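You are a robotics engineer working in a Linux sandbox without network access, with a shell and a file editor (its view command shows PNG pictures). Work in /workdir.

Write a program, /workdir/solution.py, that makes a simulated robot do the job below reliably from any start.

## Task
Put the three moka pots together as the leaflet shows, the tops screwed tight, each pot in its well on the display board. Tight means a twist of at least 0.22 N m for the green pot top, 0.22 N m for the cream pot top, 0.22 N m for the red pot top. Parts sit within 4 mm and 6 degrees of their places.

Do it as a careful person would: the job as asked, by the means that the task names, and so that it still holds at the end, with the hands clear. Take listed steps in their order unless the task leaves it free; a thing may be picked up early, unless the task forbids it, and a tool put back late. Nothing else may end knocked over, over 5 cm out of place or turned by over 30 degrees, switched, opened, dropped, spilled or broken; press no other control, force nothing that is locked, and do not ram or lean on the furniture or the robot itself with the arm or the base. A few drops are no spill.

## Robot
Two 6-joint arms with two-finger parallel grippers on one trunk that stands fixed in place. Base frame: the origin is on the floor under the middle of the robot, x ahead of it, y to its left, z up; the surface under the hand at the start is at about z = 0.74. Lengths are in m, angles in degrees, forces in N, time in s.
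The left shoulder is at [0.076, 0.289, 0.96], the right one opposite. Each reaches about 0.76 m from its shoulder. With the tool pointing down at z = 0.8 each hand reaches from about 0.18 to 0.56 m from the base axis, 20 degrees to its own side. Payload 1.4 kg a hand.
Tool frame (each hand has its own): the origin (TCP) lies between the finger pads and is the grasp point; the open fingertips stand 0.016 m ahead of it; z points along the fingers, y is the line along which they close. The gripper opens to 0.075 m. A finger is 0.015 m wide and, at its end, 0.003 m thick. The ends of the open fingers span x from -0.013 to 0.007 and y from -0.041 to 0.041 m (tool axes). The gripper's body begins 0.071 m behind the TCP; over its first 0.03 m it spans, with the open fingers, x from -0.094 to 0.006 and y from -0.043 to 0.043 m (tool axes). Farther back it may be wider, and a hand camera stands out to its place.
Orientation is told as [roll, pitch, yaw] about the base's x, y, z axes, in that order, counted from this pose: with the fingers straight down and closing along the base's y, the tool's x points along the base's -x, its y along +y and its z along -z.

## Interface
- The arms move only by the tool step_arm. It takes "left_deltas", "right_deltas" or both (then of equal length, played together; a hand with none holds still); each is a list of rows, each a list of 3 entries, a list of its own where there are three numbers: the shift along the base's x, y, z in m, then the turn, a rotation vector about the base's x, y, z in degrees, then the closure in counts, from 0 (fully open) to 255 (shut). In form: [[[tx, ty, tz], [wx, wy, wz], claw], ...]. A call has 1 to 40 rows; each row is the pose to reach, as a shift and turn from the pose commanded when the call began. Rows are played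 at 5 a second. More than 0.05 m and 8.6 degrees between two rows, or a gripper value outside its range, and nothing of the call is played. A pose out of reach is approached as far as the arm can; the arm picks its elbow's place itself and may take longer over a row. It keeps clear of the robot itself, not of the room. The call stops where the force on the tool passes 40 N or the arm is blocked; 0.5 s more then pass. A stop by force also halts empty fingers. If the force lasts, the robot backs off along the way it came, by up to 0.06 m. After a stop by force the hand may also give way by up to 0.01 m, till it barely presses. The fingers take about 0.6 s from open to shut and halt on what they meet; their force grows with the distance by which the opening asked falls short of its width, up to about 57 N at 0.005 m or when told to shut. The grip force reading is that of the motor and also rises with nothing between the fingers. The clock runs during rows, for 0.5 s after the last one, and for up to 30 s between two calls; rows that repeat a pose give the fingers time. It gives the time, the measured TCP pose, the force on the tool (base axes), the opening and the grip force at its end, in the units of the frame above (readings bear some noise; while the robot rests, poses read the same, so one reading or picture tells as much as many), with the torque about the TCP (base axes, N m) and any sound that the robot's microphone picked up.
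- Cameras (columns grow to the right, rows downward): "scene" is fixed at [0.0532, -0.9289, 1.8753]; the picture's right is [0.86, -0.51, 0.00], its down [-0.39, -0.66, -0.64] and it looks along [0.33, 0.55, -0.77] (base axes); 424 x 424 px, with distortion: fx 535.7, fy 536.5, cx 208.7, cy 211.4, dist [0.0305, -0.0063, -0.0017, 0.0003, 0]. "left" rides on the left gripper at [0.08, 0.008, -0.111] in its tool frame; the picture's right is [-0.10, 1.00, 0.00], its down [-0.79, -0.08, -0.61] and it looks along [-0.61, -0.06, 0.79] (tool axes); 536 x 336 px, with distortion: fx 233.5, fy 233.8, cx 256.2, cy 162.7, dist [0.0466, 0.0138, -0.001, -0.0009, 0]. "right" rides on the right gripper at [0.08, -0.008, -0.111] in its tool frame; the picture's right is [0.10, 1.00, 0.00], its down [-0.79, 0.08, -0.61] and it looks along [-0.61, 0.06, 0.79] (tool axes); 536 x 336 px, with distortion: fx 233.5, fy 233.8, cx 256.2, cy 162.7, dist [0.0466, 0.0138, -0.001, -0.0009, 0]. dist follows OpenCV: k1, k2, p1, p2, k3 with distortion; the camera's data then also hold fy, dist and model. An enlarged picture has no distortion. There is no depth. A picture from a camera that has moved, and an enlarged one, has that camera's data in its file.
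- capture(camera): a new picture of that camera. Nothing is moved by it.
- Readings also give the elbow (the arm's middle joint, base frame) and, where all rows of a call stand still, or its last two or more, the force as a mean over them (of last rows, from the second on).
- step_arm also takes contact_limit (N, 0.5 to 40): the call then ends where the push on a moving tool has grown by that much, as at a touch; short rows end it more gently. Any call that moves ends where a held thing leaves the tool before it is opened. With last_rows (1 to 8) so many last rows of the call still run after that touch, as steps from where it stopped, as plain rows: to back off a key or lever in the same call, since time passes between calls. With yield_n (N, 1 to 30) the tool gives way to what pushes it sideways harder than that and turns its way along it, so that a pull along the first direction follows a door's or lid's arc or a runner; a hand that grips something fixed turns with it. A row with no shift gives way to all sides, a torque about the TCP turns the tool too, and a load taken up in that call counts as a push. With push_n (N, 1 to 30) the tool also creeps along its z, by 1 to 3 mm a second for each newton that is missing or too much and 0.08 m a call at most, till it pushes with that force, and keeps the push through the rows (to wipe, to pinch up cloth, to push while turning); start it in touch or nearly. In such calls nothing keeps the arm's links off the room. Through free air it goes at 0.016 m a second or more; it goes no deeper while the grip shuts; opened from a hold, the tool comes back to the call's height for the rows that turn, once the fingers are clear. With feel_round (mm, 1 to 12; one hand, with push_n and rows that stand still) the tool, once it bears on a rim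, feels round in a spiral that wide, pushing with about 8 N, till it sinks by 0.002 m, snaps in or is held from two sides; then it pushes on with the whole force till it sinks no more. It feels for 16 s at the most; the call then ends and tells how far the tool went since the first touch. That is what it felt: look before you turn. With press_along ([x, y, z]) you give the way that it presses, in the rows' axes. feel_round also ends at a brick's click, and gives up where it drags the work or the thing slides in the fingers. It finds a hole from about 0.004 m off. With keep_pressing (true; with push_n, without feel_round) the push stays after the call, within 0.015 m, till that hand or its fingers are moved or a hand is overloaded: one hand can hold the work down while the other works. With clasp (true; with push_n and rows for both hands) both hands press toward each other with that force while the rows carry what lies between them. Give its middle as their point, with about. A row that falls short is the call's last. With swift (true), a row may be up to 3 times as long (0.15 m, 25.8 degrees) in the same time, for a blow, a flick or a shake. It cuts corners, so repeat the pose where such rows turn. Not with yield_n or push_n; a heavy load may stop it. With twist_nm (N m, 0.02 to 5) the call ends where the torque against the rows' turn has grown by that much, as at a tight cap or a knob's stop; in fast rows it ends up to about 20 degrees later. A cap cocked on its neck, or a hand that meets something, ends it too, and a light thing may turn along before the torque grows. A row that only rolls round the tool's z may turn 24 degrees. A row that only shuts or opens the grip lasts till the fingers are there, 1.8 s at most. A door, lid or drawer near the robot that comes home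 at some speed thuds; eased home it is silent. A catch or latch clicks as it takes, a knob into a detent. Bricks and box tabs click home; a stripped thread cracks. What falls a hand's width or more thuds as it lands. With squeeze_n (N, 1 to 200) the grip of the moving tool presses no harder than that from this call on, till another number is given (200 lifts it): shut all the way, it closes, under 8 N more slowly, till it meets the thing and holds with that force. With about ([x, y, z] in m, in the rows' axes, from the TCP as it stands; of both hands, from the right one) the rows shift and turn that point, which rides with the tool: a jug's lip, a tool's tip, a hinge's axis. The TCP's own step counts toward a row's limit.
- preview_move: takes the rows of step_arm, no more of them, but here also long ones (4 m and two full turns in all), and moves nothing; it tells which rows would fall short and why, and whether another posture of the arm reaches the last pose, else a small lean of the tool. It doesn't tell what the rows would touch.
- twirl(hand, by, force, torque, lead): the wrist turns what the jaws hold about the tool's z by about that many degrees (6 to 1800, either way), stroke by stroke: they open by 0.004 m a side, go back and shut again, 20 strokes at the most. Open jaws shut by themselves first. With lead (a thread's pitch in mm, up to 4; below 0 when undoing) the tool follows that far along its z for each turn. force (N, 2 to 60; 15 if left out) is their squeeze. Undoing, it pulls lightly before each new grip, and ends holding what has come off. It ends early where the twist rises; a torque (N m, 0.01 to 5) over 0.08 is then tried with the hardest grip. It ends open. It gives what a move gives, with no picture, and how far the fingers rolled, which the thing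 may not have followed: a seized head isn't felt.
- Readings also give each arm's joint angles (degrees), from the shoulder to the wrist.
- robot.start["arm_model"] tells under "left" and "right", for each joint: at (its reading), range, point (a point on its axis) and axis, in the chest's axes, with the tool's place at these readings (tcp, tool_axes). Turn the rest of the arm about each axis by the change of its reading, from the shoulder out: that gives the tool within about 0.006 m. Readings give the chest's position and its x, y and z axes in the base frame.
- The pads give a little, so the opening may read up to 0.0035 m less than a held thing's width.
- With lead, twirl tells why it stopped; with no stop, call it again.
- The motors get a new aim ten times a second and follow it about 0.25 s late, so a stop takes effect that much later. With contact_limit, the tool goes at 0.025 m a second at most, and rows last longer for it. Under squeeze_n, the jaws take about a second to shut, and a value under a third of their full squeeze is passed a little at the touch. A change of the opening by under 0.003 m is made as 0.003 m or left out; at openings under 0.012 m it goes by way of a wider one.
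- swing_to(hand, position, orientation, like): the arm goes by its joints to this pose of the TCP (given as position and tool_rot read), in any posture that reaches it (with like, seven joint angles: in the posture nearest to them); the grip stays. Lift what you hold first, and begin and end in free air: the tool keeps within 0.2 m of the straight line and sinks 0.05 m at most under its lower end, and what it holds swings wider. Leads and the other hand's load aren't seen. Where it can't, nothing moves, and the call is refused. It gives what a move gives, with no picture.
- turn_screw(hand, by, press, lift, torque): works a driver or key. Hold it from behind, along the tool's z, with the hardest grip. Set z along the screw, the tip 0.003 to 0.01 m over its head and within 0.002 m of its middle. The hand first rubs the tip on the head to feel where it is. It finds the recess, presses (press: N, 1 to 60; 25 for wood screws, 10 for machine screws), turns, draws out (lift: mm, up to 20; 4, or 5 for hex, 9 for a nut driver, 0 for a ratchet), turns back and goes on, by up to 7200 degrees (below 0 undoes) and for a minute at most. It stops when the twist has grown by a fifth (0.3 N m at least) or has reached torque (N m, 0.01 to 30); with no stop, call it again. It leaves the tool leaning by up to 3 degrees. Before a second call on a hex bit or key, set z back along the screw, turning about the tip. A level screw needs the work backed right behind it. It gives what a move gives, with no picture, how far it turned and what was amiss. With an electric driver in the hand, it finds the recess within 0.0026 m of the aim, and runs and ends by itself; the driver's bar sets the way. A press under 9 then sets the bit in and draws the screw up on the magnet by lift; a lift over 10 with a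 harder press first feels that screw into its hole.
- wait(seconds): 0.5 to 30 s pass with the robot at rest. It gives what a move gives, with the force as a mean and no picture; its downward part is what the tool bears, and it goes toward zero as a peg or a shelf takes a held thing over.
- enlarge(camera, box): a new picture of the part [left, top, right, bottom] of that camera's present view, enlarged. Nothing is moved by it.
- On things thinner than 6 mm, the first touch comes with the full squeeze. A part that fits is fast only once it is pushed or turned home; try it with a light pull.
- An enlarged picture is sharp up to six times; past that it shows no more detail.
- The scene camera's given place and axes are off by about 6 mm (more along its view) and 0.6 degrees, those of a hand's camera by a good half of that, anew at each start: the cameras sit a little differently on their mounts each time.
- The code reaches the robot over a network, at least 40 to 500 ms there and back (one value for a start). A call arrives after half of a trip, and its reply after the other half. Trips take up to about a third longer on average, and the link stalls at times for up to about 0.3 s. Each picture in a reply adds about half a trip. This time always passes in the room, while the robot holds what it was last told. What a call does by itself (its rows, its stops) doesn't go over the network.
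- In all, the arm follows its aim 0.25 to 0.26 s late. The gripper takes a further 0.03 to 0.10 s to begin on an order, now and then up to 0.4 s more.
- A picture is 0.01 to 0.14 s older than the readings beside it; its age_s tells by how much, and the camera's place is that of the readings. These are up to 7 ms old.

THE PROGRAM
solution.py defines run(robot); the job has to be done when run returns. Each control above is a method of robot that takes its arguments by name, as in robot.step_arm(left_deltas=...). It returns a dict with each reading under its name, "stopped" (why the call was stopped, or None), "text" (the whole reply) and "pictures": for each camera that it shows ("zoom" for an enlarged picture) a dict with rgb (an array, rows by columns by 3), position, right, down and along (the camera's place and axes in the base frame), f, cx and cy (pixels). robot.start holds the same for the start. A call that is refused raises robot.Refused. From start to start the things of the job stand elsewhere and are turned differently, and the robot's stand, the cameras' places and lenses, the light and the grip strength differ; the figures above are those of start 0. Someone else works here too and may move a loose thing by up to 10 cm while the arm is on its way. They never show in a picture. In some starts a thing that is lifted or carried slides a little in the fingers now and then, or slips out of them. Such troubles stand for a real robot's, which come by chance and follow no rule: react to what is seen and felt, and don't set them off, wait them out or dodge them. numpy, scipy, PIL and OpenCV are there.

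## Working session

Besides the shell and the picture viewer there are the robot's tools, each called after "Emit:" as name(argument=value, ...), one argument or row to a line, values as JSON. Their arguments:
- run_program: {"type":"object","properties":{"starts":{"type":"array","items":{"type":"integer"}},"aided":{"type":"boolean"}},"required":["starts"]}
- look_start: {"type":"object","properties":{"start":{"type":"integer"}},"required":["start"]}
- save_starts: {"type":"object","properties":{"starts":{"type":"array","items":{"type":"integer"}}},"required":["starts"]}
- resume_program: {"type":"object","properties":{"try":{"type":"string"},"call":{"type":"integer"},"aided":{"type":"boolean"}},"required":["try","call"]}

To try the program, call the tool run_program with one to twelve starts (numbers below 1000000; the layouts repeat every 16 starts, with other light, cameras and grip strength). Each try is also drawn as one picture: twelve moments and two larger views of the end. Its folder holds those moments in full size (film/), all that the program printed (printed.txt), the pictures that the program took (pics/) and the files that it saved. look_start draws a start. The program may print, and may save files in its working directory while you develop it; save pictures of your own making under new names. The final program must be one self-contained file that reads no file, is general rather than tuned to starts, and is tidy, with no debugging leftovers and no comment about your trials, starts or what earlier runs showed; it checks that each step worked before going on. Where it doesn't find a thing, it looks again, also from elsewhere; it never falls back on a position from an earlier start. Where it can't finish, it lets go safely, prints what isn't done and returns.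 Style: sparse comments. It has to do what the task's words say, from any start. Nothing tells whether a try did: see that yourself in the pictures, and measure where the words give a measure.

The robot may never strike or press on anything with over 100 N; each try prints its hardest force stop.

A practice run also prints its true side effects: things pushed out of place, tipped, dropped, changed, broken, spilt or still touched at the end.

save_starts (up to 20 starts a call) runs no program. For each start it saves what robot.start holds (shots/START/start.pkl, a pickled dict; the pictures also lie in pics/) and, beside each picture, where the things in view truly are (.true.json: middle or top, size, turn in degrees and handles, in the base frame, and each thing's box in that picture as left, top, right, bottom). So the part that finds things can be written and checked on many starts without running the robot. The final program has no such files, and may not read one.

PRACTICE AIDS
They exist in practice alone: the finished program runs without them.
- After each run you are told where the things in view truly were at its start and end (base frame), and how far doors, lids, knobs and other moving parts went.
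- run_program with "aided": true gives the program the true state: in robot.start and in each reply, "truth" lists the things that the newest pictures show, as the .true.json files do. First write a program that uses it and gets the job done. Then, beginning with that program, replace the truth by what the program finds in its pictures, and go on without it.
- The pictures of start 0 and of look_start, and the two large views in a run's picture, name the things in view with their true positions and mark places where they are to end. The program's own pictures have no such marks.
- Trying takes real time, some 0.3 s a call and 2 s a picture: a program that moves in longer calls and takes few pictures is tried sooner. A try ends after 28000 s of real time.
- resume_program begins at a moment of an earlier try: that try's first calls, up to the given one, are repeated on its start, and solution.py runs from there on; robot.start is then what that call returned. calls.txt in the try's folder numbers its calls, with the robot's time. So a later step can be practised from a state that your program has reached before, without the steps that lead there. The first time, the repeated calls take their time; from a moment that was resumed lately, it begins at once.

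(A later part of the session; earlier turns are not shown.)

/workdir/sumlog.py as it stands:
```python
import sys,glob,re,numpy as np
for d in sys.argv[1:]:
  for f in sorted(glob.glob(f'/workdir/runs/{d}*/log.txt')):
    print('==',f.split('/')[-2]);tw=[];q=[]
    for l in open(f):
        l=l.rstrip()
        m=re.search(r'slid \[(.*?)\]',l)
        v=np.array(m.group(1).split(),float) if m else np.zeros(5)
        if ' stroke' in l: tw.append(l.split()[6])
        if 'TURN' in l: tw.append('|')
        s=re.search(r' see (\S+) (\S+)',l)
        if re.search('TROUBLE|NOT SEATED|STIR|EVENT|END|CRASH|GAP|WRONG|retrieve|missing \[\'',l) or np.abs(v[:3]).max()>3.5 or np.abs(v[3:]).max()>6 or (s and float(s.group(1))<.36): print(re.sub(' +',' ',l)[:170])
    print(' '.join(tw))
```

Emit:
run_program(
  starts=[46,47,48,49,50,51,52,53,54,55,56,57],
  aided=true,
)

```text
start 46: the program ran to its end; ended at 1347 s after 685 calls; force stops 0; side effects: none; picture: runs/023_start46/film.png
truly, at the start (base frame, m): beech display board middle [0.334, 0.032, 0.749], turned -87.0 degrees; small boiler middle [0.613, 0.284, 0.766], turned 103.0 degrees; small coffee funnel middle [0.516, -0.372, 0.762], turned 166.0 degrees; small filter plate middle [0.461, 0.11, 0.762], turned -90.0 degrees; green pot lid middle [0.271, -0.387, 0.754], turned -79.0 degrees; medium boiler middle [0.474, 0.481, 0.77], turned -16.0 degrees; medium coffee funnel middle [0.564, 0.13, 0.766], turned -149.0 degrees; medium filter plate middle [0.461, 0.03, 0.762], turned -90.0 degrees; cream pot lid middle [0.255, 0.34, 0.754], turned 97.0 degrees; large boiler middle [0.364, 0.325, 0.774], turned 76.0 degrees; large coffee funnel middle [0.504, 0.256, 0.77], turned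 -176.0 degrees; large filter plate middle [0.461, -0.05, 0.762], turned -90.0 degrees; red pot lid middle [0.309, 0.546, 0.754], turned -135.0 degrees; green pot top middle [0.526, -0.245, 0.773], turned 72.0 degrees; cream pot top middle [0.253, -0.255, 0.777], turned -93.0 degrees; red pot top middle [0.386, -0.242, 0.781], turned 7.0 degrees
truly, at the end (base frame, m): beech display board middle [0.333, 0.033, 0.749], turned -87.0 degrees; small boiler middle [0.329, 0.168, 0.778], turned -109.0 degrees; green pot lid middle [0.329, 0.168, 0.869], turned 43.0 degrees; medium boiler middle [0.337, 0.037, 0.782], turned 9.0 degrees; cream pot lid middle [0.336, 0.038, 0.885], turned 13.0 degrees; large boiler middle [0.345, -0.097, 0.786], turned 172.0 degrees; red pot lid middle [0.347, -0.096, 0.901], turned 128.0 degrees; green pot top middle [0.329, 0.157, 0.827], turned -91.0 degrees; cream pot top middle [0.336, 0.026, 0.839], turned -90.0 degrees; red pot top middle [0.345, -0.108, 0.851], turned -90.0 degrees
all three pots are put together

start 47: the program did not end by itself; ended at 36 s after 30 calls; force stops 0; side effects: none; picture: runs/023_start47/film.png
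truly, at the start (base frame, m): beech display board middle [0.346, 0.034, 0.749], turned -88.0 degrees; small boiler middle [0.552, 0.227, 0.766], turned -169.0 degrees; small coffee funnel middle [0.55, -0.044, 0.768], turned -95.0 degrees; small filter plate middle [0.49, 0.121, 0.762], turned -95.0 degrees; green pot lid middle [0.456, -0.385, 0.754], turned -158.0 degrees; medium boiler middle [0.339, 0.324, 0.77], turned -23.0 degrees; medium coffee funnel middle [0.564, 0.115, 0.772], turned -95.0 degrees; medium filter plate middle [0.484, 0.042, 0.762], turned -95.0 degrees; cream pot lid middle [0.313, 0.488, 0.754], turned 21.0 degrees; large boiler middle [0.451, 0.312, 0.774], turned 7.0 degrees; large coffee funnel middle [0.557, 0.035, 0.776], turned -95.0 degrees; large filter plate middle [0.477, -0.038, 0.762], turned -95.0 degrees; red pot lid middle [0.62, 0.44, 0.754], turned 138.0 degrees; green pot top middle [0.397, -0.231, 0.773], turned -179.0 degrees; cream pot top middle [0.288, -0.323, 0.777], turned -177.0 degrees; red pot top middle [0.577, -0.287, 0.781], turned 177.0 degrees
truly, at the end (base frame, m): beech display board middle [0.346, 0.034, 0.749], turned -88.0 degrees; small boiler middle [0.552, 0.227, 0.766], turned -169.0 degrees; small coffee funnel middle [0.55, -0.044, 0.768], turned -95.0 degrees; small filter plate middle [0.49, 0.121, 0.762], turned -95.0 degrees; green pot lid middle [0.456, -0.385, 0.754], turned -158.0 degrees; medium boiler middle [0.339, 0.324, 0.77], turned -23.0 degrees; medium coffee funnel middle [0.564, 0.115, 0.772], turned -95.0 degrees; medium filter plate middle [0.484, 0.042, 0.762], turned -95.0 degrees; cream pot lid middle [0.313, 0.488, 0.754], turned 21.0 degrees; large boiler middle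 [0.451, 0.312, 0.774], turned 7.0 degrees; large coffee funnel middle [0.557, 0.035, 0.776], turned -95.0 degrees; large filter plate middle [0.477, -0.038, 0.762], turned -95.0 degrees; red pot lid middle [0.62, 0.44, 0.754], turned 138.0 degrees; green pot top middle [0.397, -0.231, 0.773], turned -179.0 degrees; cream pot top middle [0.288, -0.323, 0.777], turned -177.0 degrees; red pot top middle [0.577, -0.287, 0.781], turned 177.0 degrees

start 48: the program ran to its end; ended at 1359 s after 713 calls; force stops 0; side effects: none; picture: runs/023_start48/film.png
truly, at the start (base frame, m): beech display board middle [0.355, -0.156, 0.749], turned -93.0 degrees; small boiler middle [0.558, 0.042, 0.766], turned -31.0 degrees; small coffee funnel middle [0.638, -0.257, 0.762], turned -94.0 degrees; small filter plate middle [0.484, -0.089, 0.762], turned -87.0 degrees; green pot lid middle [0.403, -0.566, 0.754], turned 165.0 degrees; medium boiler middle [0.327, 0.13, 0.77], turned -156.0 degrees; medium coffee funnel middle [0.485, 0.139, 0.766], turned -80.0 degrees; medium filter plate middle [0.489, -0.169, 0.762], turned -87.0 degrees; cream pot lid middle [0.36, 0.243, 0.754], turned -81.0 degrees; large boiler middle [0.697, 0.085, 0.774], turned 73.0 degrees; large coffee funnel middle [0.563, -0.164, 0.776], turned -87.0 degrees; large filter plate middle [0.494, -0.249, 0.762], turned -87.0 degrees; red pot lid middle [0.571, 0.239, 0.754], turned -96.0 degrees; green pot top middle [0.576, -0.369, 0.773], turned -26.0 degrees; cream pot top middle [0.396, -0.447, 0.777], turned -156.0 degrees; red pot top middle [0.54, -0.53, 0.781], turned 58.0 degrees
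truly, at the end (base frame, m): beech display board middle [0.353, -0.156, 0.749], turned -94.0 degrees; small boiler middle [0.367, -0.02, 0.778], turned -141.0 degrees; green pot lid middle [0.367, -0.021, 0.869], turned -116.0 degrees; medium boiler middle [0.36, -0.152, 0.782], turned -146.0 degrees; cream pot lid middle [0.359, -0.152, 0.885], turned -128.0 degrees; large boiler middle [0.349, -0.287, 0.786], turned -116.0 degrees; red pot lid middle [0.349, -0.287, 0.901], turned -133.0 degrees; green pot top middle [0.366, -0.031, 0.827], turned -95.0 degrees; cream pot top middle [0.358, -0.163, 0.839], turned -98.0 degrees; red pot top middle [0.348, -0.297, 0.851], turned -96.0 degrees
all three pots are put together

start 49: the program ran to its end; ended at 1259 s after 682 calls; force stops 0; side effects: none; picture: runs/023_start49/film.png
truly, at the start (base frame, m): beech display board middle [0.323, -0.068, 0.749], turned -92.0 degrees; small boiler middle [0.308, 0.346, 0.766], turned -130.0 degrees; small coffee funnel middle [0.57, -0.132, 0.768], turned -81.0 degrees; small filter plate middle [0.473, 0.015, 0.762], turned -81.0 degrees; green pot lid middle [0.294, -0.462, 0.754], turned 10.0 degrees; medium boiler middle [0.521, 0.142, 0.77], turned 164.0 degrees; medium coffee funnel middle [0.573, 0.027, 0.766], turned -81.0 degrees; medium filter plate middle [0.485, -0.064, 0.762], turned -81.0 degrees; cream pot lid middle [0.326, 0.207, 0.754], turned 99.0 degrees; large boiler middle [0.644, 0.191, 0.774], turned 92.0 degrees; large coffee funnel middle [0.558, -0.053, 0.776], turned -81.0 degrees; large filter plate middle [0.497, -0.143, 0.762], turned -81.0 degrees; red pot lid middle [0.548, 0.307, 0.754], turned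 36.0 degrees; green pot top middle [0.561, -0.249, 0.773], turned -7.0 degrees; cream pot top middle [0.313, -0.339, 0.777], turned 9.0 degrees; red pot top middle [0.518, -0.401, 0.781], turned -128.0 degrees
truly, at the end (base frame, m): beech display board middle [0.321, -0.068, 0.749], turned -92.0 degrees; small boiler middle [0.331, 0.066, 0.778], turned 79.0 degrees; green pot lid middle [0.332, 0.067, 0.869], turned -11.0 degrees; medium boiler middle [0.328, -0.063, 0.782], turned 0.0 degrees; cream pot lid middle [0.328, -0.064, 0.885], turned 65.0 degrees; large boiler middle [0.322, -0.199, 0.786], turned 94.0 degrees; red pot lid middle [0.321, -0.2, 0.901], turned -27.0 degrees; green pot top middle [0.331, 0.056, 0.827], turned -90.0 degrees; cream pot top middle [0.327, -0.074, 0.839], turned -95.0 degrees; red pot top middle [0.321, -0.21, 0.851], turned -96.0 degrees
large boiler: the large boiler is not where it was
all three pots are put together

start 50: the program ran to its end; ended at 1162 s after 650 calls; force stops 0; side effects: none; picture: runs/023_start50/film.png
truly, at the start (base frame, m): beech display board middle [0.275, -0.024, 0.749], turned -97.0 degrees; small boiler middle [0.52, 0.265, 0.766], turned -147.0 degrees; small coffee funnel middle [0.532, -0.128, 0.762], turned -98.0 degrees; small filter plate middle [0.411, 0.06, 0.762], turned -90.0 degrees; green pot lid middle [0.323, -0.436, 0.754], turned 123.0 degrees; medium boiler middle [0.241, 0.288, 0.77], turned 76.0 degrees; medium coffee funnel middle [0.519, 0.06, 0.766], turned -94.0 degrees; medium filter plate middle [0.411, -0.02, 0.762], turned -90.0 degrees; cream pot lid middle [0.22, 0.428, 0.754], turned 100.0 degrees; large boiler middle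 [0.372, 0.302, 0.774], turned -81.0 degrees; large coffee funnel middle [0.485, -0.02, 0.776], turned -90.0 degrees; large filter plate middle [0.411, -0.1, 0.762], turned -90.0 degrees; red pot lid middle [0.354, 0.427, 0.754], turned -122.0 degrees; green pot top middle [0.435, -0.24, 0.773], turned -4.0 degrees; cream pot top middle [0.264, -0.3, 0.777], turned 34.0 degrees; red pot top middle [0.526, -0.374, 0.781], turned -99.0 degrees
truly, at the end (base frame, m): beech display board middle [0.274, -0.024, 0.749], turned -97.0 degrees; small boiler middle [0.296, 0.108, 0.778], turned 56.0 degrees; green pot lid middle [0.297, 0.107, 0.869], turned -151.0 degrees; medium boiler middle [0.281, -0.021, 0.782], turned -84.0 degrees; cream pot lid middle [0.281, -0.02, 0.885], turned -22.0 degrees; large boiler middle [0.262, -0.155, 0.786], turned -162.0 degrees; red pot lid middle [0.262, -0.154, 0.901], turned 150.0 degrees; green pot top middle [0.295, 0.097, 0.827], turned -100.0 degrees; cream pot top middle [0.278, -0.031, 0.839], turned -104.0 degrees; red pot top middle [0.259, -0.166, 0.851], turned -101.0 degrees
all three pots are put together

start 51: the program did not end by itself; ended at 19 s after 19 calls; force stops 0; side effects: none; picture: runs/023_start51/film.png
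truly, at the start (base frame, m): beech display board middle [0.358, -0.087, 0.749], turned -92.0 degrees; small boiler middle [0.502, 0.079, 0.766], turned -117.0 degrees; small coffee funnel middle [0.576, -0.196, 0.768], turned -87.0 degrees; small filter plate middle [0.494, -0.04, 0.762], turned -87.0 degrees; green pot lid middle [0.33, -0.544, 0.754], turned 102.0 degrees; medium boiler middle [0.335, 0.179, 0.77], turned -117.0 degrees; medium coffee funnel middle [0.604, 0.072, 0.766], turned -59.0 degrees; medium filter plate middle [0.498, -0.12, 0.762], turned -87.0 degrees; cream pot lid middle [0.339, 0.326, 0.754], turned 18.0 degrees; large boiler middle [0.49, 0.205, 0.774], turned -99.0 degrees; large coffee funnel middle [0.572, -0.117, 0.776], turned -87.0 degrees; large filter plate middle [0.502, -0.2, 0.762], turned -87.0 degrees; red pot lid middle [0.722, 0.218, 0.754], turned 93.0 degrees; green pot top middle [0.541, -0.306, 0.773], turned 0.0 degrees; cream pot top middle [0.445, -0.466, 0.777], turned -79.0 degrees; red pot top middle [0.627, -0.415, 0.781], turned -33.0 degrees
truly, at the end (base frame, m): beech display board middle [0.358, -0.087, 0.749], turned -92.0 degrees; small boiler middle [0.502, 0.079, 0.766], turned -117.0 degrees; small coffee funnel middle [0.576, -0.196, 0.768], turned -87.0 degrees; small filter plate middle [0.494, -0.04, 0.762], turned -87.0 degrees; green pot lid middle [0.33, -0.544, 0.754], turned 102.0 degrees; medium boiler middle [0.335, 0.179, 0.77], turned -117.0 degrees; medium coffee funnel middle [0.604, 0.072, 0.766], turned -59.0 degrees; medium filter plate middle [0.498, -0.12, 0.762], turned -87.0 degrees; cream pot lid middle [0.339, 0.326, 0.754], turned 18.0 degrees; large boiler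 middle [0.49, 0.205, 0.774], turned -99.0 degrees; large coffee funnel middle [0.572, -0.117, 0.776], turned -87.0 degrees; large filter plate middle [0.502, -0.2, 0.762], turned -87.0 degrees; red pot lid middle [0.722, 0.218, 0.754], turned 93.0 degrees; green pot top middle [0.541, -0.306, 0.773], turned 0.0 degrees; cream pot top middle [0.445, -0.466, 0.777], turned -79.0 degrees; red pot top middle [0.627, -0.415, 0.781], turned -33.0 degrees

start 52: the program ran to its end; ended at 1141 s after 700 calls; force stops 0; side effects: none; picture: runs/023_start52/film.png
truly, at the start (base frame, m): beech display board middle [0.304, -0.147, 0.749], turned -91.0 degrees; small boiler middle [0.521, 0.077, 0.766], turned -86.0 degrees; small coffee funnel middle [0.535, -0.191, 0.768], turned -92.0 degrees; small filter plate middle [0.467, -0.029, 0.762], turned -92.0 degrees; green pot lid middle [0.396, -0.614, 0.754], turned -80.0 degrees; medium boiler middle [0.299, 0.13, 0.77], turned -48.0 degrees; medium coffee funnel middle [0.541, -0.031, 0.772], turned -92.0 degrees; medium filter plate middle [0.464, -0.109, 0.762], turned -92.0 degrees; cream pot lid middle [0.305, 0.3, 0.754], turned -180.0 degrees; large boiler middle [0.421, 0.189, 0.774], turned -88.0 degrees; large coffee funnel middle [0.538, -0.111, 0.776], turned -92.0 degrees; large filter plate middle [0.461, -0.189, 0.762], turned -92.0 degrees; red pot lid middle [0.472, 0.331, 0.754], turned 97.0 degrees; green pot top middle [0.462, -0.324, 0.773], turned -32.0 degrees; cream pot top middle [0.315, -0.439, 0.777], turned 168.0 degrees; red pot top middle [0.535, -0.494, 0.781], turned -71.0 degrees
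truly, at the end (base frame, m): beech display board middle [0.302, -0.148, 0.749], turned -92.0 degrees; small boiler middle [0.313, -0.013, 0.778], turned -176.0 degrees; green pot lid middle [0.312, -0.015, 0.869], turned 12.0 degrees; medium boiler middle [0.308, -0.144, 0.782], turned -119.0 degrees; cream pot lid middle [0.308, -0.144, 0.885], turned 79.0 degrees; large boiler middle [0.303, -0.278, 0.786], turned -159.0 degrees; red pot lid middle [0.303, -0.277, 0.901], turned 45.0 degrees; green pot top middle [0.312, -0.024, 0.827], turned -94.0 degrees; cream pot top middle [0.307, -0.154, 0.839], turned -95.0 degrees; red pot top middle [0.302, -0.289, 0.851], turned -96.0 degrees
all three pots are put together

start 53: the program ran to its end; ended at 1357 s after 753 calls; force stops 0; side effects: none; picture: runs/023_start53/film.png
truly, at the start (base frame, m): beech display board middle [0.335, -0.11, 0.749], turned -85.0 degrees; small boiler middle [0.465, 0.115, 0.766], turned -94.0 degrees; small coffee funnel middle [0.562, -0.204, 0.762], turned -66.0 degrees; small filter plate middle [0.461, -0.04, 0.762], turned -90.0 degrees; green pot lid middle [0.283, -0.395, 0.754], turned -14.0 degrees; medium boiler middle [0.306, 0.158, 0.77], turned -88.0 degrees; medium coffee funnel middle [0.562, -0.096, 0.766], turned -107.0 degrees; medium filter plate middle [0.461, -0.12, 0.762], turned -90.0 degrees; cream pot lid middle [0.301, 0.278, 0.754], turned -52.0 degrees; large boiler middle [0.432, 0.234, 0.774], turned 164.0 degrees; large coffee funnel middle [0.575, 0.161, 0.77], turned 96.0 degrees; large filter plate middle [0.461, -0.2, 0.762], turned -90.0 degrees; red pot lid middle [0.574, 0.328, 0.754], turned 96.0 degrees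; green pot top middle [0.535, -0.319, 0.773], turned -51.0 degrees; cream pot top middle [0.401, -0.441, 0.777], turned 65.0 degrees; red pot top middle [0.547, -0.458, 0.781], turned -94.0 degrees
truly, at the end (base frame, m): beech display board middle [0.333, -0.11, 0.749], turned -85.0 degrees; small boiler middle [0.325, 0.025, 0.778], turned 105.0 degrees; green pot lid middle [0.325, 0.024, 0.869], turned -18.0 degrees; medium boiler middle [0.338, -0.105, 0.782], turned 65.0 degrees; cream pot lid middle [0.338, -0.104, 0.885], turned -59.0 degrees; large boiler middle [0.35, -0.24, 0.786], turned 120.0 degrees; red pot lid middle [0.351, -0.241, 0.901], turned 33.0 degrees; green pot top middle [0.325, 0.014, 0.827], turned -89.0 degrees; cream pot top middle [0.338, -0.116, 0.839], turned -88.0 degrees; red pot top middle [0.35, -0.25, 0.851], turned -90.0 degrees
medium boiler: stopped in row 4 (left hand): the held thing left the tool; the commanded pose is now the measured one
cream top: the cream top is not where it was
all three pots are put together

start 54: the program ran to its end; ended at 1638 s after 816 calls; force stops 0; side effects: none; picture: runs/023_start54/film.png
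truly, at the start (base frame, m): beech display board middle [0.338, -0.11, 0.749], turned -89.0 degrees; small boiler middle [0.456, 0.161, 0.766], turned 128.0 degrees; small coffee funnel middle [0.569, -0.225, 0.762], turned -38.0 degrees; small filter plate middle [0.461, -0.04, 0.762], turned -90.0 degrees; green pot lid middle [0.311, -0.55, 0.754], turned -67.0 degrees; medium boiler middle [0.341, 0.149, 0.77], turned -31.0 degrees; medium coffee funnel middle [0.572, -0.033, 0.766], turned -175.0 degrees; medium filter plate middle [0.461, -0.12, 0.762], turned -90.0 degrees; cream pot lid middle [0.348, 0.311, 0.754], turned 3.0 degrees; large boiler middle [0.63, 0.213, 0.774], turned 80.0 degrees; large coffee funnel middle [0.535, -0.12, 0.776], turned -90.0 degrees; large filter plate middle [0.461, -0.2, 0.762], turned -90.0 degrees; red pot lid middle [0.47, 0.303, 0.754], turned -66.0 degrees; green pot top middle [0.529, -0.336, 0.773], turned -4.0 degrees; cream pot top middle [0.329, -0.418, 0.777], turned 0.0 degrees; red pot top middle [0.455, -0.533, 0.781], turned 27.0 degrees
truly, at the end (base frame, m): beech display board middle [0.335, -0.11, 0.749], turned -90.0 degrees; small boiler middle [0.339, 0.026, 0.778], turned -8.0 degrees; green pot lid middle [0.339, 0.026, 0.869], turned -72.0 degrees; medium boiler middle [0.341, -0.107, 0.782], turned -69.0 degrees; cream pot lid middle [0.341, -0.106, 0.885], turned -55.0 degrees; large boiler middle [0.34, -0.241, 0.786], turned -106.0 degrees; red pot lid middle [0.342, -0.242, 0.901], turned -130.0 degrees; green pot top middle [0.338, 0.015, 0.827], turned -95.0 degrees; cream pot top middle [0.34, -0.117, 0.839], turned -93.0 degrees; red pot top middle [0.34, -0.252, 0.851], turned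 -94.0 degrees
medium boiler: the medium boiler is not where it was
all three pots are put together

start 55: the program did not end by itself; ended at 36 s after 31 calls; force stops 0; side effects: none; picture: runs/023_start55/film.png
truly, at the start (base frame, m): beech display board middle [0.275, -0.072, 0.749], turned -94.0 degrees; small boiler middle [0.43, 0.15, 0.766], turned -70.0 degrees; small coffee funnel middle [0.479, -0.171, 0.768], turned -99.0 degrees; small filter plate middle [0.431, -0.001, 0.762], turned -99.0 degrees; green pot lid middle [0.256, -0.494, 0.754], turned 106.0 degrees; medium boiler middle [0.344, 0.286, 0.77], turned 150.0 degrees; medium coffee funnel middle [0.536, 0.084, 0.766], turned 102.0 degrees; medium filter plate middle [0.418, -0.08, 0.762], turned -99.0 degrees; cream pot lid middle [0.301, 0.397, 0.754], turned 118.0 degrees; large boiler middle [0.473, 0.315, 0.774], turned 108.0 degrees; large coffee funnel middle [0.541, 0.167, 0.77], turned -164.0 degrees; large filter plate middle [0.406, -0.159, 0.762], turned -99.0 degrees; red pot lid middle [0.441, 0.436, 0.754], turned 72.0 degrees; green pot top middle [0.393, -0.517, 0.773], turned -111.0 degrees; cream pot top middle [0.308, -0.375, 0.777], turned -180.0 degrees; red pot top middle [0.465, -0.3, 0.781], turned -1.0 degrees
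truly, at the end (base frame, m): beech display board middle [0.275, -0.072, 0.749], turned -94.0 degrees; small boiler middle [0.43, 0.15, 0.766], turned -70.0 degrees; small coffee funnel middle [0.479, -0.171, 0.768], turned -99.0 degrees; small filter plate middle [0.431, -0.001, 0.762], turned -99.0 degrees; green pot lid middle [0.256, -0.494, 0.754], turned 106.0 degrees; medium boiler middle [0.344, 0.286, 0.77], turned 150.0 degrees; medium coffee funnel middle [0.536, 0.084, 0.766], turned 102.0 degrees; medium filter plate middle [0.418, -0.08, 0.762], turned -99.0 degrees; cream pot lid middle [0.301, 0.397, 0.754], turned 118.0 degrees; large boiler middle [0.473, 0.315, 0.774], turned 108.0 degrees; large coffee funnel middle [0.541, 0.167, 0.77], turned -164.0 degrees; large filter plate middle [0.406, -0.159, 0.762], turned -99.0 degrees; red pot lid middle [0.441, 0.436, 0.754], turned 72.0 degrees; green pot top middle [0.393, -0.517, 0.773], turned -111.0 degrees; cream pot top middle [0.308, -0.375, 0.777], turned -180.0 degrees; red pot top middle [0.465, -0.3, 0.781], turned -1.0 degrees

start 56: the program ran to its end; ended at 1304 s after 784 calls; force stops 0; side effects: none; picture: runs/023_start56/film.png
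truly, at the start (base frame, m): beech display board middle [0.291, -0.014, 0.749], turned -87.0 degrees; small boiler middle [0.373, 0.41, 0.766], turned 55.0 degrees; small coffee funnel middle [0.485, -0.1, 0.768], turned -90.0 degrees; small filter plate middle [0.411, 0.06, 0.762], turned -90.0 degrees; green pot lid middle [0.273, -0.433, 0.754], turned 165.0 degrees; medium boiler middle [0.244, 0.25, 0.77], turned -93.0 degrees; medium coffee funnel middle [0.485, 0.06, 0.772], turned -90.0 degrees; medium filter plate middle [0.411, -0.02, 0.762], turned -90.0 degrees; cream pot lid middle [0.255, 0.428, 0.754], turned 18.0 degrees; large boiler middle [0.371, 0.276, 0.774], turned -106.0 degrees; large coffee funnel middle [0.509, 0.182, 0.77], turned 100.0 degrees; large filter plate middle [0.411, -0.1, 0.762], turned -90.0 degrees; red pot lid middle [0.628, 0.324, 0.754], turned -149.0 degrees; green pot top middle [0.439, -0.204, 0.773], turned 13.0 degrees; cream pot top middle [0.29, -0.332, 0.777], turned 11.0 degrees; red pot top middle [0.457, -0.366, 0.781], turned -68.0 degrees
truly, at the end (base frame, m): beech display board middle [0.289, -0.015, 0.749], turned -87.0 degrees; small boiler middle [0.287, 0.12, 0.778], turned -111.0 degrees; green pot lid middle [0.287, 0.119, 0.869], turned -71.0 degrees; medium boiler middle [0.295, -0.01, 0.782], turned 151.0 degrees; cream pot lid middle [0.296, -0.01, 0.885], turned -91.0 degrees; large boiler middle [0.299, -0.145, 0.786], turned 162.0 degrees; red pot lid middle [0.3, -0.143, 0.901], turned 146.0 degrees; green pot top middle [0.287, 0.109, 0.827], turned -91.0 degrees; cream pot top middle [0.296, -0.021, 0.839], turned -89.0 degrees; red pot top middle [0.299, -0.156, 0.851], turned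 -92.0 degrees
all three pots are put together

start 57: the program ran to its end; ended at 1219 s after 690 calls; force stops 0; side effects: none; picture: runs/023_start57/film.png
truly, at the start (base frame, m): beech display board middle [0.247, 0.083, 0.749], turned -93.0 degrees; small boiler middle [0.573, 0.256, 0.766], turned 17.0 degrees; small coffee funnel middle [0.504, -0.092, 0.768], turned -86.0 degrees; small filter plate middle [0.419, 0.063, 0.762], turned -86.0 degrees; green pot lid middle [0.247, -0.44, 0.754], turned 3.0 degrees; medium boiler middle [0.334, 0.386, 0.77], turned -178.0 degrees; medium coffee funnel middle [0.493, 0.068, 0.772], turned -86.0 degrees; medium filter plate middle [0.424, -0.017, 0.762], turned -86.0 degrees; cream pot lid middle [0.223, 0.388, 0.754], turned -76.0 degrees; large boiler middle [0.412, 0.249, 0.774], turned 157.0 degrees; large coffee funnel middle [0.498, -0.012, 0.776], turned -86.0 degrees; large filter plate middle [0.43, -0.097, 0.762], turned -86.0 degrees; red pot lid middle [0.478, 0.368, 0.754], turned -22.0 degrees; green pot top middle [0.447, -0.245, 0.773], turned 3.0 degrees; cream pot top middle [0.261, -0.237, 0.777], turned 13.0 degrees; red pot top middle [0.398, -0.416, 0.781], turned 140.0 degrees
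truly, at the end (base frame, m): beech display board middle [0.246, 0.083, 0.749], turned -93.0 degrees; small boiler middle [0.258, 0.216, 0.778], turned 134.0 degrees; green pot lid middle [0.258, 0.215, 0.869], turned 149.0 degrees; medium boiler middle [0.25, 0.088, 0.782], turned -69.0 degrees; cream pot lid middle [0.249, 0.089, 0.885], turned 166.0 degrees; large boiler middle [0.244, -0.047, 0.786], turned 179.0 degrees; red pot lid middle [0.244, -0.046, 0.901], turned -84.0 degrees; green pot top middle [0.257, 0.205, 0.827], turned -96.0 degrees; cream pot top middle [0.249, 0.077, 0.839], turned -97.0 degrees; red pot top middle [0.242, -0.057, 0.851], turned -100.0 degrees
all three pots are put together
```

```bash
cd /workdir; python sumlog.py 023 2>/dev/null | grep -v "identify 1 \|^|" | cut -c1-170 | head -120
```

```text
== 023_start46
#153 p55 t276 see 0.31 0.91 medium funnel [ 347.2 36.3 763.1] tilt 7.2 | err [12.2 -4.7 1.1] tilt 19 yaw -174
#153 p55 t276 NOT SEATED medium funnel [-1.8 -0.6 2. ] 7.5 base medium boiler [ 343.8 39.9 751.5] tilt 0.4 yaw -66 | err [ 4.8 1.9 -0.5] tilt 0 yaw -83
#156 p56 t280 see 0.31 0.91 medium funnel [ 346.2 34.8 765.2] tilt 8.4 | err [11.2 -6.2 3.2] tilt 19 yaw -174
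#156 p56 t280 NOT SEATED medium funnel [-1.6 -2.8 4. ] 8.6 base medium boiler [ 343.7 39.9 751.4] tilt 0.4 yaw -66 | err [ 4.7 1.9 -0.6] tilt 0 yaw -83
#156 p56 t280 EVENT press home
#223 p73 t401 see 0.35 0.91 medium funnel [ 344.4 39.8 761. ] tilt 0.3 | err [ 9.4 -1.2 -1. ] tilt 20 yaw -174
#685 p150 t1347 END cpu 148 ['green top [-1.7 -0.1 0. ] tilt 0 yaw -4']
== 023_start48
#43 p26 t95 see 0.28 0.92 large boiler [ 702.5 101.1 740. ] tilt 0.0 yaw -0 | err [ 5.5 16.1 -0. ] tilt 0 yaw 73
#59 p29 t124 STIR l lag [-1. 2. -3.1] -0.0 F [-1.1 0. -0.6] Tz 0.04 gap 60.1
#211 p69 t375 see 0.86 0.78 medium plate [ 409.5 -230.2 906.4] tilt 0.8 | err [ 5.5 10.8 0.4] tilt 0 yaw -67 slid [ 3.6 -0.5 1.1 0.2 -0.9]
#216 p71 t381 see 0.97 0.82 medium plate [ 362.2 -137.9 828. ] tilt 0.4 | err [ 5.2 10.1 -0. ] tilt 1 yaw -67 slid [ 3.6 -0.6 1.2 0.2 -1. ]
#713 p153 t1359 END cpu 145 ['cream top [ 1.2 -0.7 0. ] tilt 0 yaw -4']
== 023_start49
#45 p28 t97 TROUBLE in look the large boiler is not where it was
#55 p32 t108 retrieve True large boiler [ 715.4 176.3 739.6] tilt 1.2 yaw -0 | err [-7.6 -0.7 -0.4] tilt 0 yaw 91
#224 p76 t389 GAP 50.2 -> 50.9
#682 p154 t1259 END cpu 165 ['red top [ 0.7 -1. 0. ] tilt 0 yaw -4']
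== 023_start50
#650 p150 t1162 END cpu 140 ['cream top [ 1.1 -0.7 0. ] tilt 0 yaw -7', 'red top [-2. -1.6 0. ] tilt 0 yaw -4']
== 023_start52
#700 p150 t1141 END cpu 155 ['red top [ 0.7 0. 0. ] tilt 0 yaw -4']
== 023_start53
#70 p30 t134 EVENT {'stopped': 'stopped in row 4 (left hand): the held thing left the tool; the commanded pose is now the measured one', 'stopped in row 4 (left hand)': '
#70 p30 t134 TROUBLE in play stopped in row 4 (left hand): the held thing left the tool; the commanded pose is now the measured one
#80 p34 t144 retrieve True medium boiler [ 364.7 123.3 738.8] tilt 0.3 yaw -0 | err [ 0.7 -13.7 -1.2] tilt 0 yaw -95
#423 p106 t736 TROUBLE in look the cream top is not where it was
#433 p110 t747 retrieve True cream top [ 467. -459.7 738.9] tilt 0.4 yaw 62 | err [ -3.8 -15. -1.1] tilt 0 yaw 62
#753 p163 t1356 END cpu 186 ['green top [-1.4 0.1 0. ] tilt 0 yaw -4', 'red top [ 0.7 0.1 0. ] tilt 0 yaw -5']
== 023_start54
#68 p33 t144 TROUBLE in look the medium boiler is not where it was
#78 p37 t158 retrieve True medium boiler [ 272.7 172.7 737.5] tilt 0.3 yaw -0 | err [-11.3 -1.3 -2.5] tilt 0 yaw -34
#816 p170 t1637 END cpu 173 ['green top [-1. 1. 0.] tilt 0 yaw -5', 'red top [ 0.8 -1. 0. ] tilt 0 yaw -4']
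== 023_start56
#784 p160 t1304 END cpu 147 ['green top [ 0.3 -0.1 0. ] tilt 0 yaw -4', 'red top [-1.4 -0.4 0. ] tilt 0 yaw -5']
== 023_start57
#690 p147 t1219 END cpu 140 ['cream top [-0.9 0.2 0. ] tilt 0 yaw -4', 'red top [-0.3 0.9 0. ] tilt 0 yaw -7']
```

```bash
cd /workdir && for s in 47 51 55; do ls runs/023_start$s; cat runs/023_start$s/printed.txt | tail -5; tail -2 runs/023_start$s/calls.txt | cut -c1-200; done; free -m; dmesg 2>/dev/null | tail -3; cat /sys/fs/cgroup/memory.events /sys/fs/cgroup/memory.peak 2>/dev/null; grep -h "TURN\|stroke\|see.* top" runs/023_start50/log.txt | sed 's/  */ /g' | awk '/TURN/{f=1} f' | sed -E 's/\[[^]]*\]//g; s/ [-0-9.]+\/[-0-9.]+\/[-0-9.]+//g' | cut -c1-120 | head -50
```

```text
calls.txt
film
film.png
pics
printed.txt
solution.py
29 36.1 s step_arm
30 36.2 s capture
calls.txt
film
film.png
pics
printed.txt
solution.py
18 18.6 s step_arm
19 18.7 s capture
calls.txt
film
film.png
pics
printed.txt
solution.py
30 36.3 s step_arm
31 36.3 s capture
               total        used        free      shared  buff/cache   available
Mem:            3984         360        3572          13         280        3624
Swap:              0           0           0
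#267 p90 t417 TURN red top
#269 p91 t421 see 0.60 0.96 red top  tilt 0.1 yaw -57 | err  tilt 0 yaw -57 
#272 p92 t425 see 0.69 0.86 red top  tilt 0.2 yaw -57 | err  tilt 0 yaw -57 
#283 p92 t447 stroke 134 200 0.05 press 10 boiler yaw before -148.0
#285 p93 t453 see 0.71 0.65 red top  tilt 0.2 yaw 104 | err  tilt 0 yaw 104 
#295 p93 t473 stroke 134 200 0.04 press 7 boiler yaw before -150.0
#297 p94 t479 see 0.67 0.65 red top  tilt 0.1 yaw -96 | err  tilt 0 yaw -96 
#307 p94 t499 stroke 134 200 0.04 press 9 boiler yaw before -151.0
#309 p95 t505 see 0.66 0.66 red top  tilt 0.2 yaw 64 | err  tilt 0 yaw 65 
#319 p95 t525 stroke 134 200 0.19 press 8 boiler yaw before 159.0
#321 p96 t531 see 0.65 0.65 red top  tilt 0.2 yaw -134 | err  tilt 0 yaw -135 
#331 p96 t551 stroke 134 200 0.38 press 7 boiler yaw before -35.0
#333 p97 t557 see 0.71 0.65 red top  tilt 0.2 yaw 30 | err  tilt 0 yaw 27 
#341 p97 t574 stroke 134 130 0.33 press 7 boiler yaw before -162.0
#344 p98 t580 see 0.66 0.95 red top  tilt 0.2 yaw -101 | err  tilt 0 yaw -102 
#347 p99 t586 see 0.70 0.95 cream top  tilt 0.0 yaw 36 | err  tilt 0 yaw 34 
#350 p100 t590 see 0.84 0.86 cream top  tilt 0.0 yaw 36 | err  tilt 0 yaw 34 
#358 p101 t606 see 0.59 0.68 cream top  tilt 0.4 yaw 89 | err  tilt 0 yaw 87 slid 
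#360 p102 t609 see 0.61 0.68 cream top  tilt 0.4 yaw 90 | err  tilt 0 yaw 88 slid 
#363 p103 t612 see 0.70 0.54 cream top  tilt 0.1 yaw 89 | err  tilt 0 yaw 88 slid 
#368 p104 t618 see 0.76 0.86 cream top  tilt 0.0 yaw 89 | err  tilt 0 yaw 87 
#368 p104 t618 TURN cream top
#370 p105 t623 see 0.56 0.92 cream top  tilt 0.1 yaw 89 | err  tilt 0 yaw 87 
#373 p106 t626 see 0.74 0.86 cream top  tilt 0.2 yaw 89 | err  tilt 0 yaw 87 
#384 p106 t648 stroke 151 200 0.07 press 14 boiler yaw before 74.0
#386 p107 t655 see 0.69 0.66 cream top  tilt 0.1 yaw -110 | err  tilt 0 yaw -113 
#396 p107 t675 stroke 151 200 0.07 press 14 boiler yaw before 72.0
#398 p108 t681 see 0.70 0.65 cream top  tilt 0.1 yaw 50 | err  tilt 0 yaw 49 
#408 p108 t702 stroke 151 200 0.05 press 15 boiler yaw before 68.0
#410 p109 t708 see 0.69 0.66 cream top  tilt 0.3 yaw -149 | err  tilt 0 yaw -151 
#420 p109 t728 stroke 151 200 0.28 press 14 boiler yaw before 22.0
#422 p110 t734 see 0.69 0.65 cream top  tilt 0.3 yaw 13 | err  tilt 0 yaw 10 
#430 p110 t750 stroke 151 114 0.42 press 14 boiler yaw before -87.0
#433 p111 t756 see 0.58 0.94 cream top  tilt 0.2 yaw -103 | err  tilt 0 yaw -104 
#433 p111 t756 TURN cream top
#435 p112 t758 see 0.58 0.95 cream top  tilt 0.1 yaw -102 | err  tilt 0 yaw -104 
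#438 p113 t761 see 0.74 0.86 cream top  tilt 0.2 yaw -103 | err  tilt 0 yaw -104 
#449 p113 t784 stroke 151 200 0.35 press 13 boiler yaw before 75.0
#451 p114 t790 see 0.68 0.64 cream top  tilt 0.1 yaw 61 | err  tilt 0 yaw 57 
#460 p114 t808 stroke 151 161 0.31 press 14 boiler yaw before -85.0
#463 p115 t815 see 0.56 0.94 cream top  tilt 0.2 yaw -103 | err  tilt 0 yaw -104 
#463 p115 t815 TURN cream top
#465 p116 t816 see 0.58 0.95 cream top  tilt 0.2 yaw -103 | err  tilt 0 yaw -104 
#468 p117 t820 see 0.72 0.86 cream top  tilt 0.3 yaw -103 | err  tilt 0 yaw -104 
#479 p117 t842 stroke 151 200 0.41 press 13 boiler yaw before 77.0
#481 p118 t848 see 0.69 0.64 cream top  tilt 0.4 yaw 61 | err  tilt 0 yaw 56 
#490 p118 t867 stroke 151 161 0.43 press 13 boiler yaw before -84.0
#493 p119 t874 see 0.57 0.94 cream top  tilt 0.4 yaw -103 | err  tilt 0 yaw -104 
#495 p120 t880 see 0.69 1.00 green top  tilt 0.0 yaw -5 | err  tilt 0 yaw -4 
#498 p121 t884 see 0.81 0.90 green top  tilt 0.0 yaw -5 | err  tilt 0 yaw -4 
```

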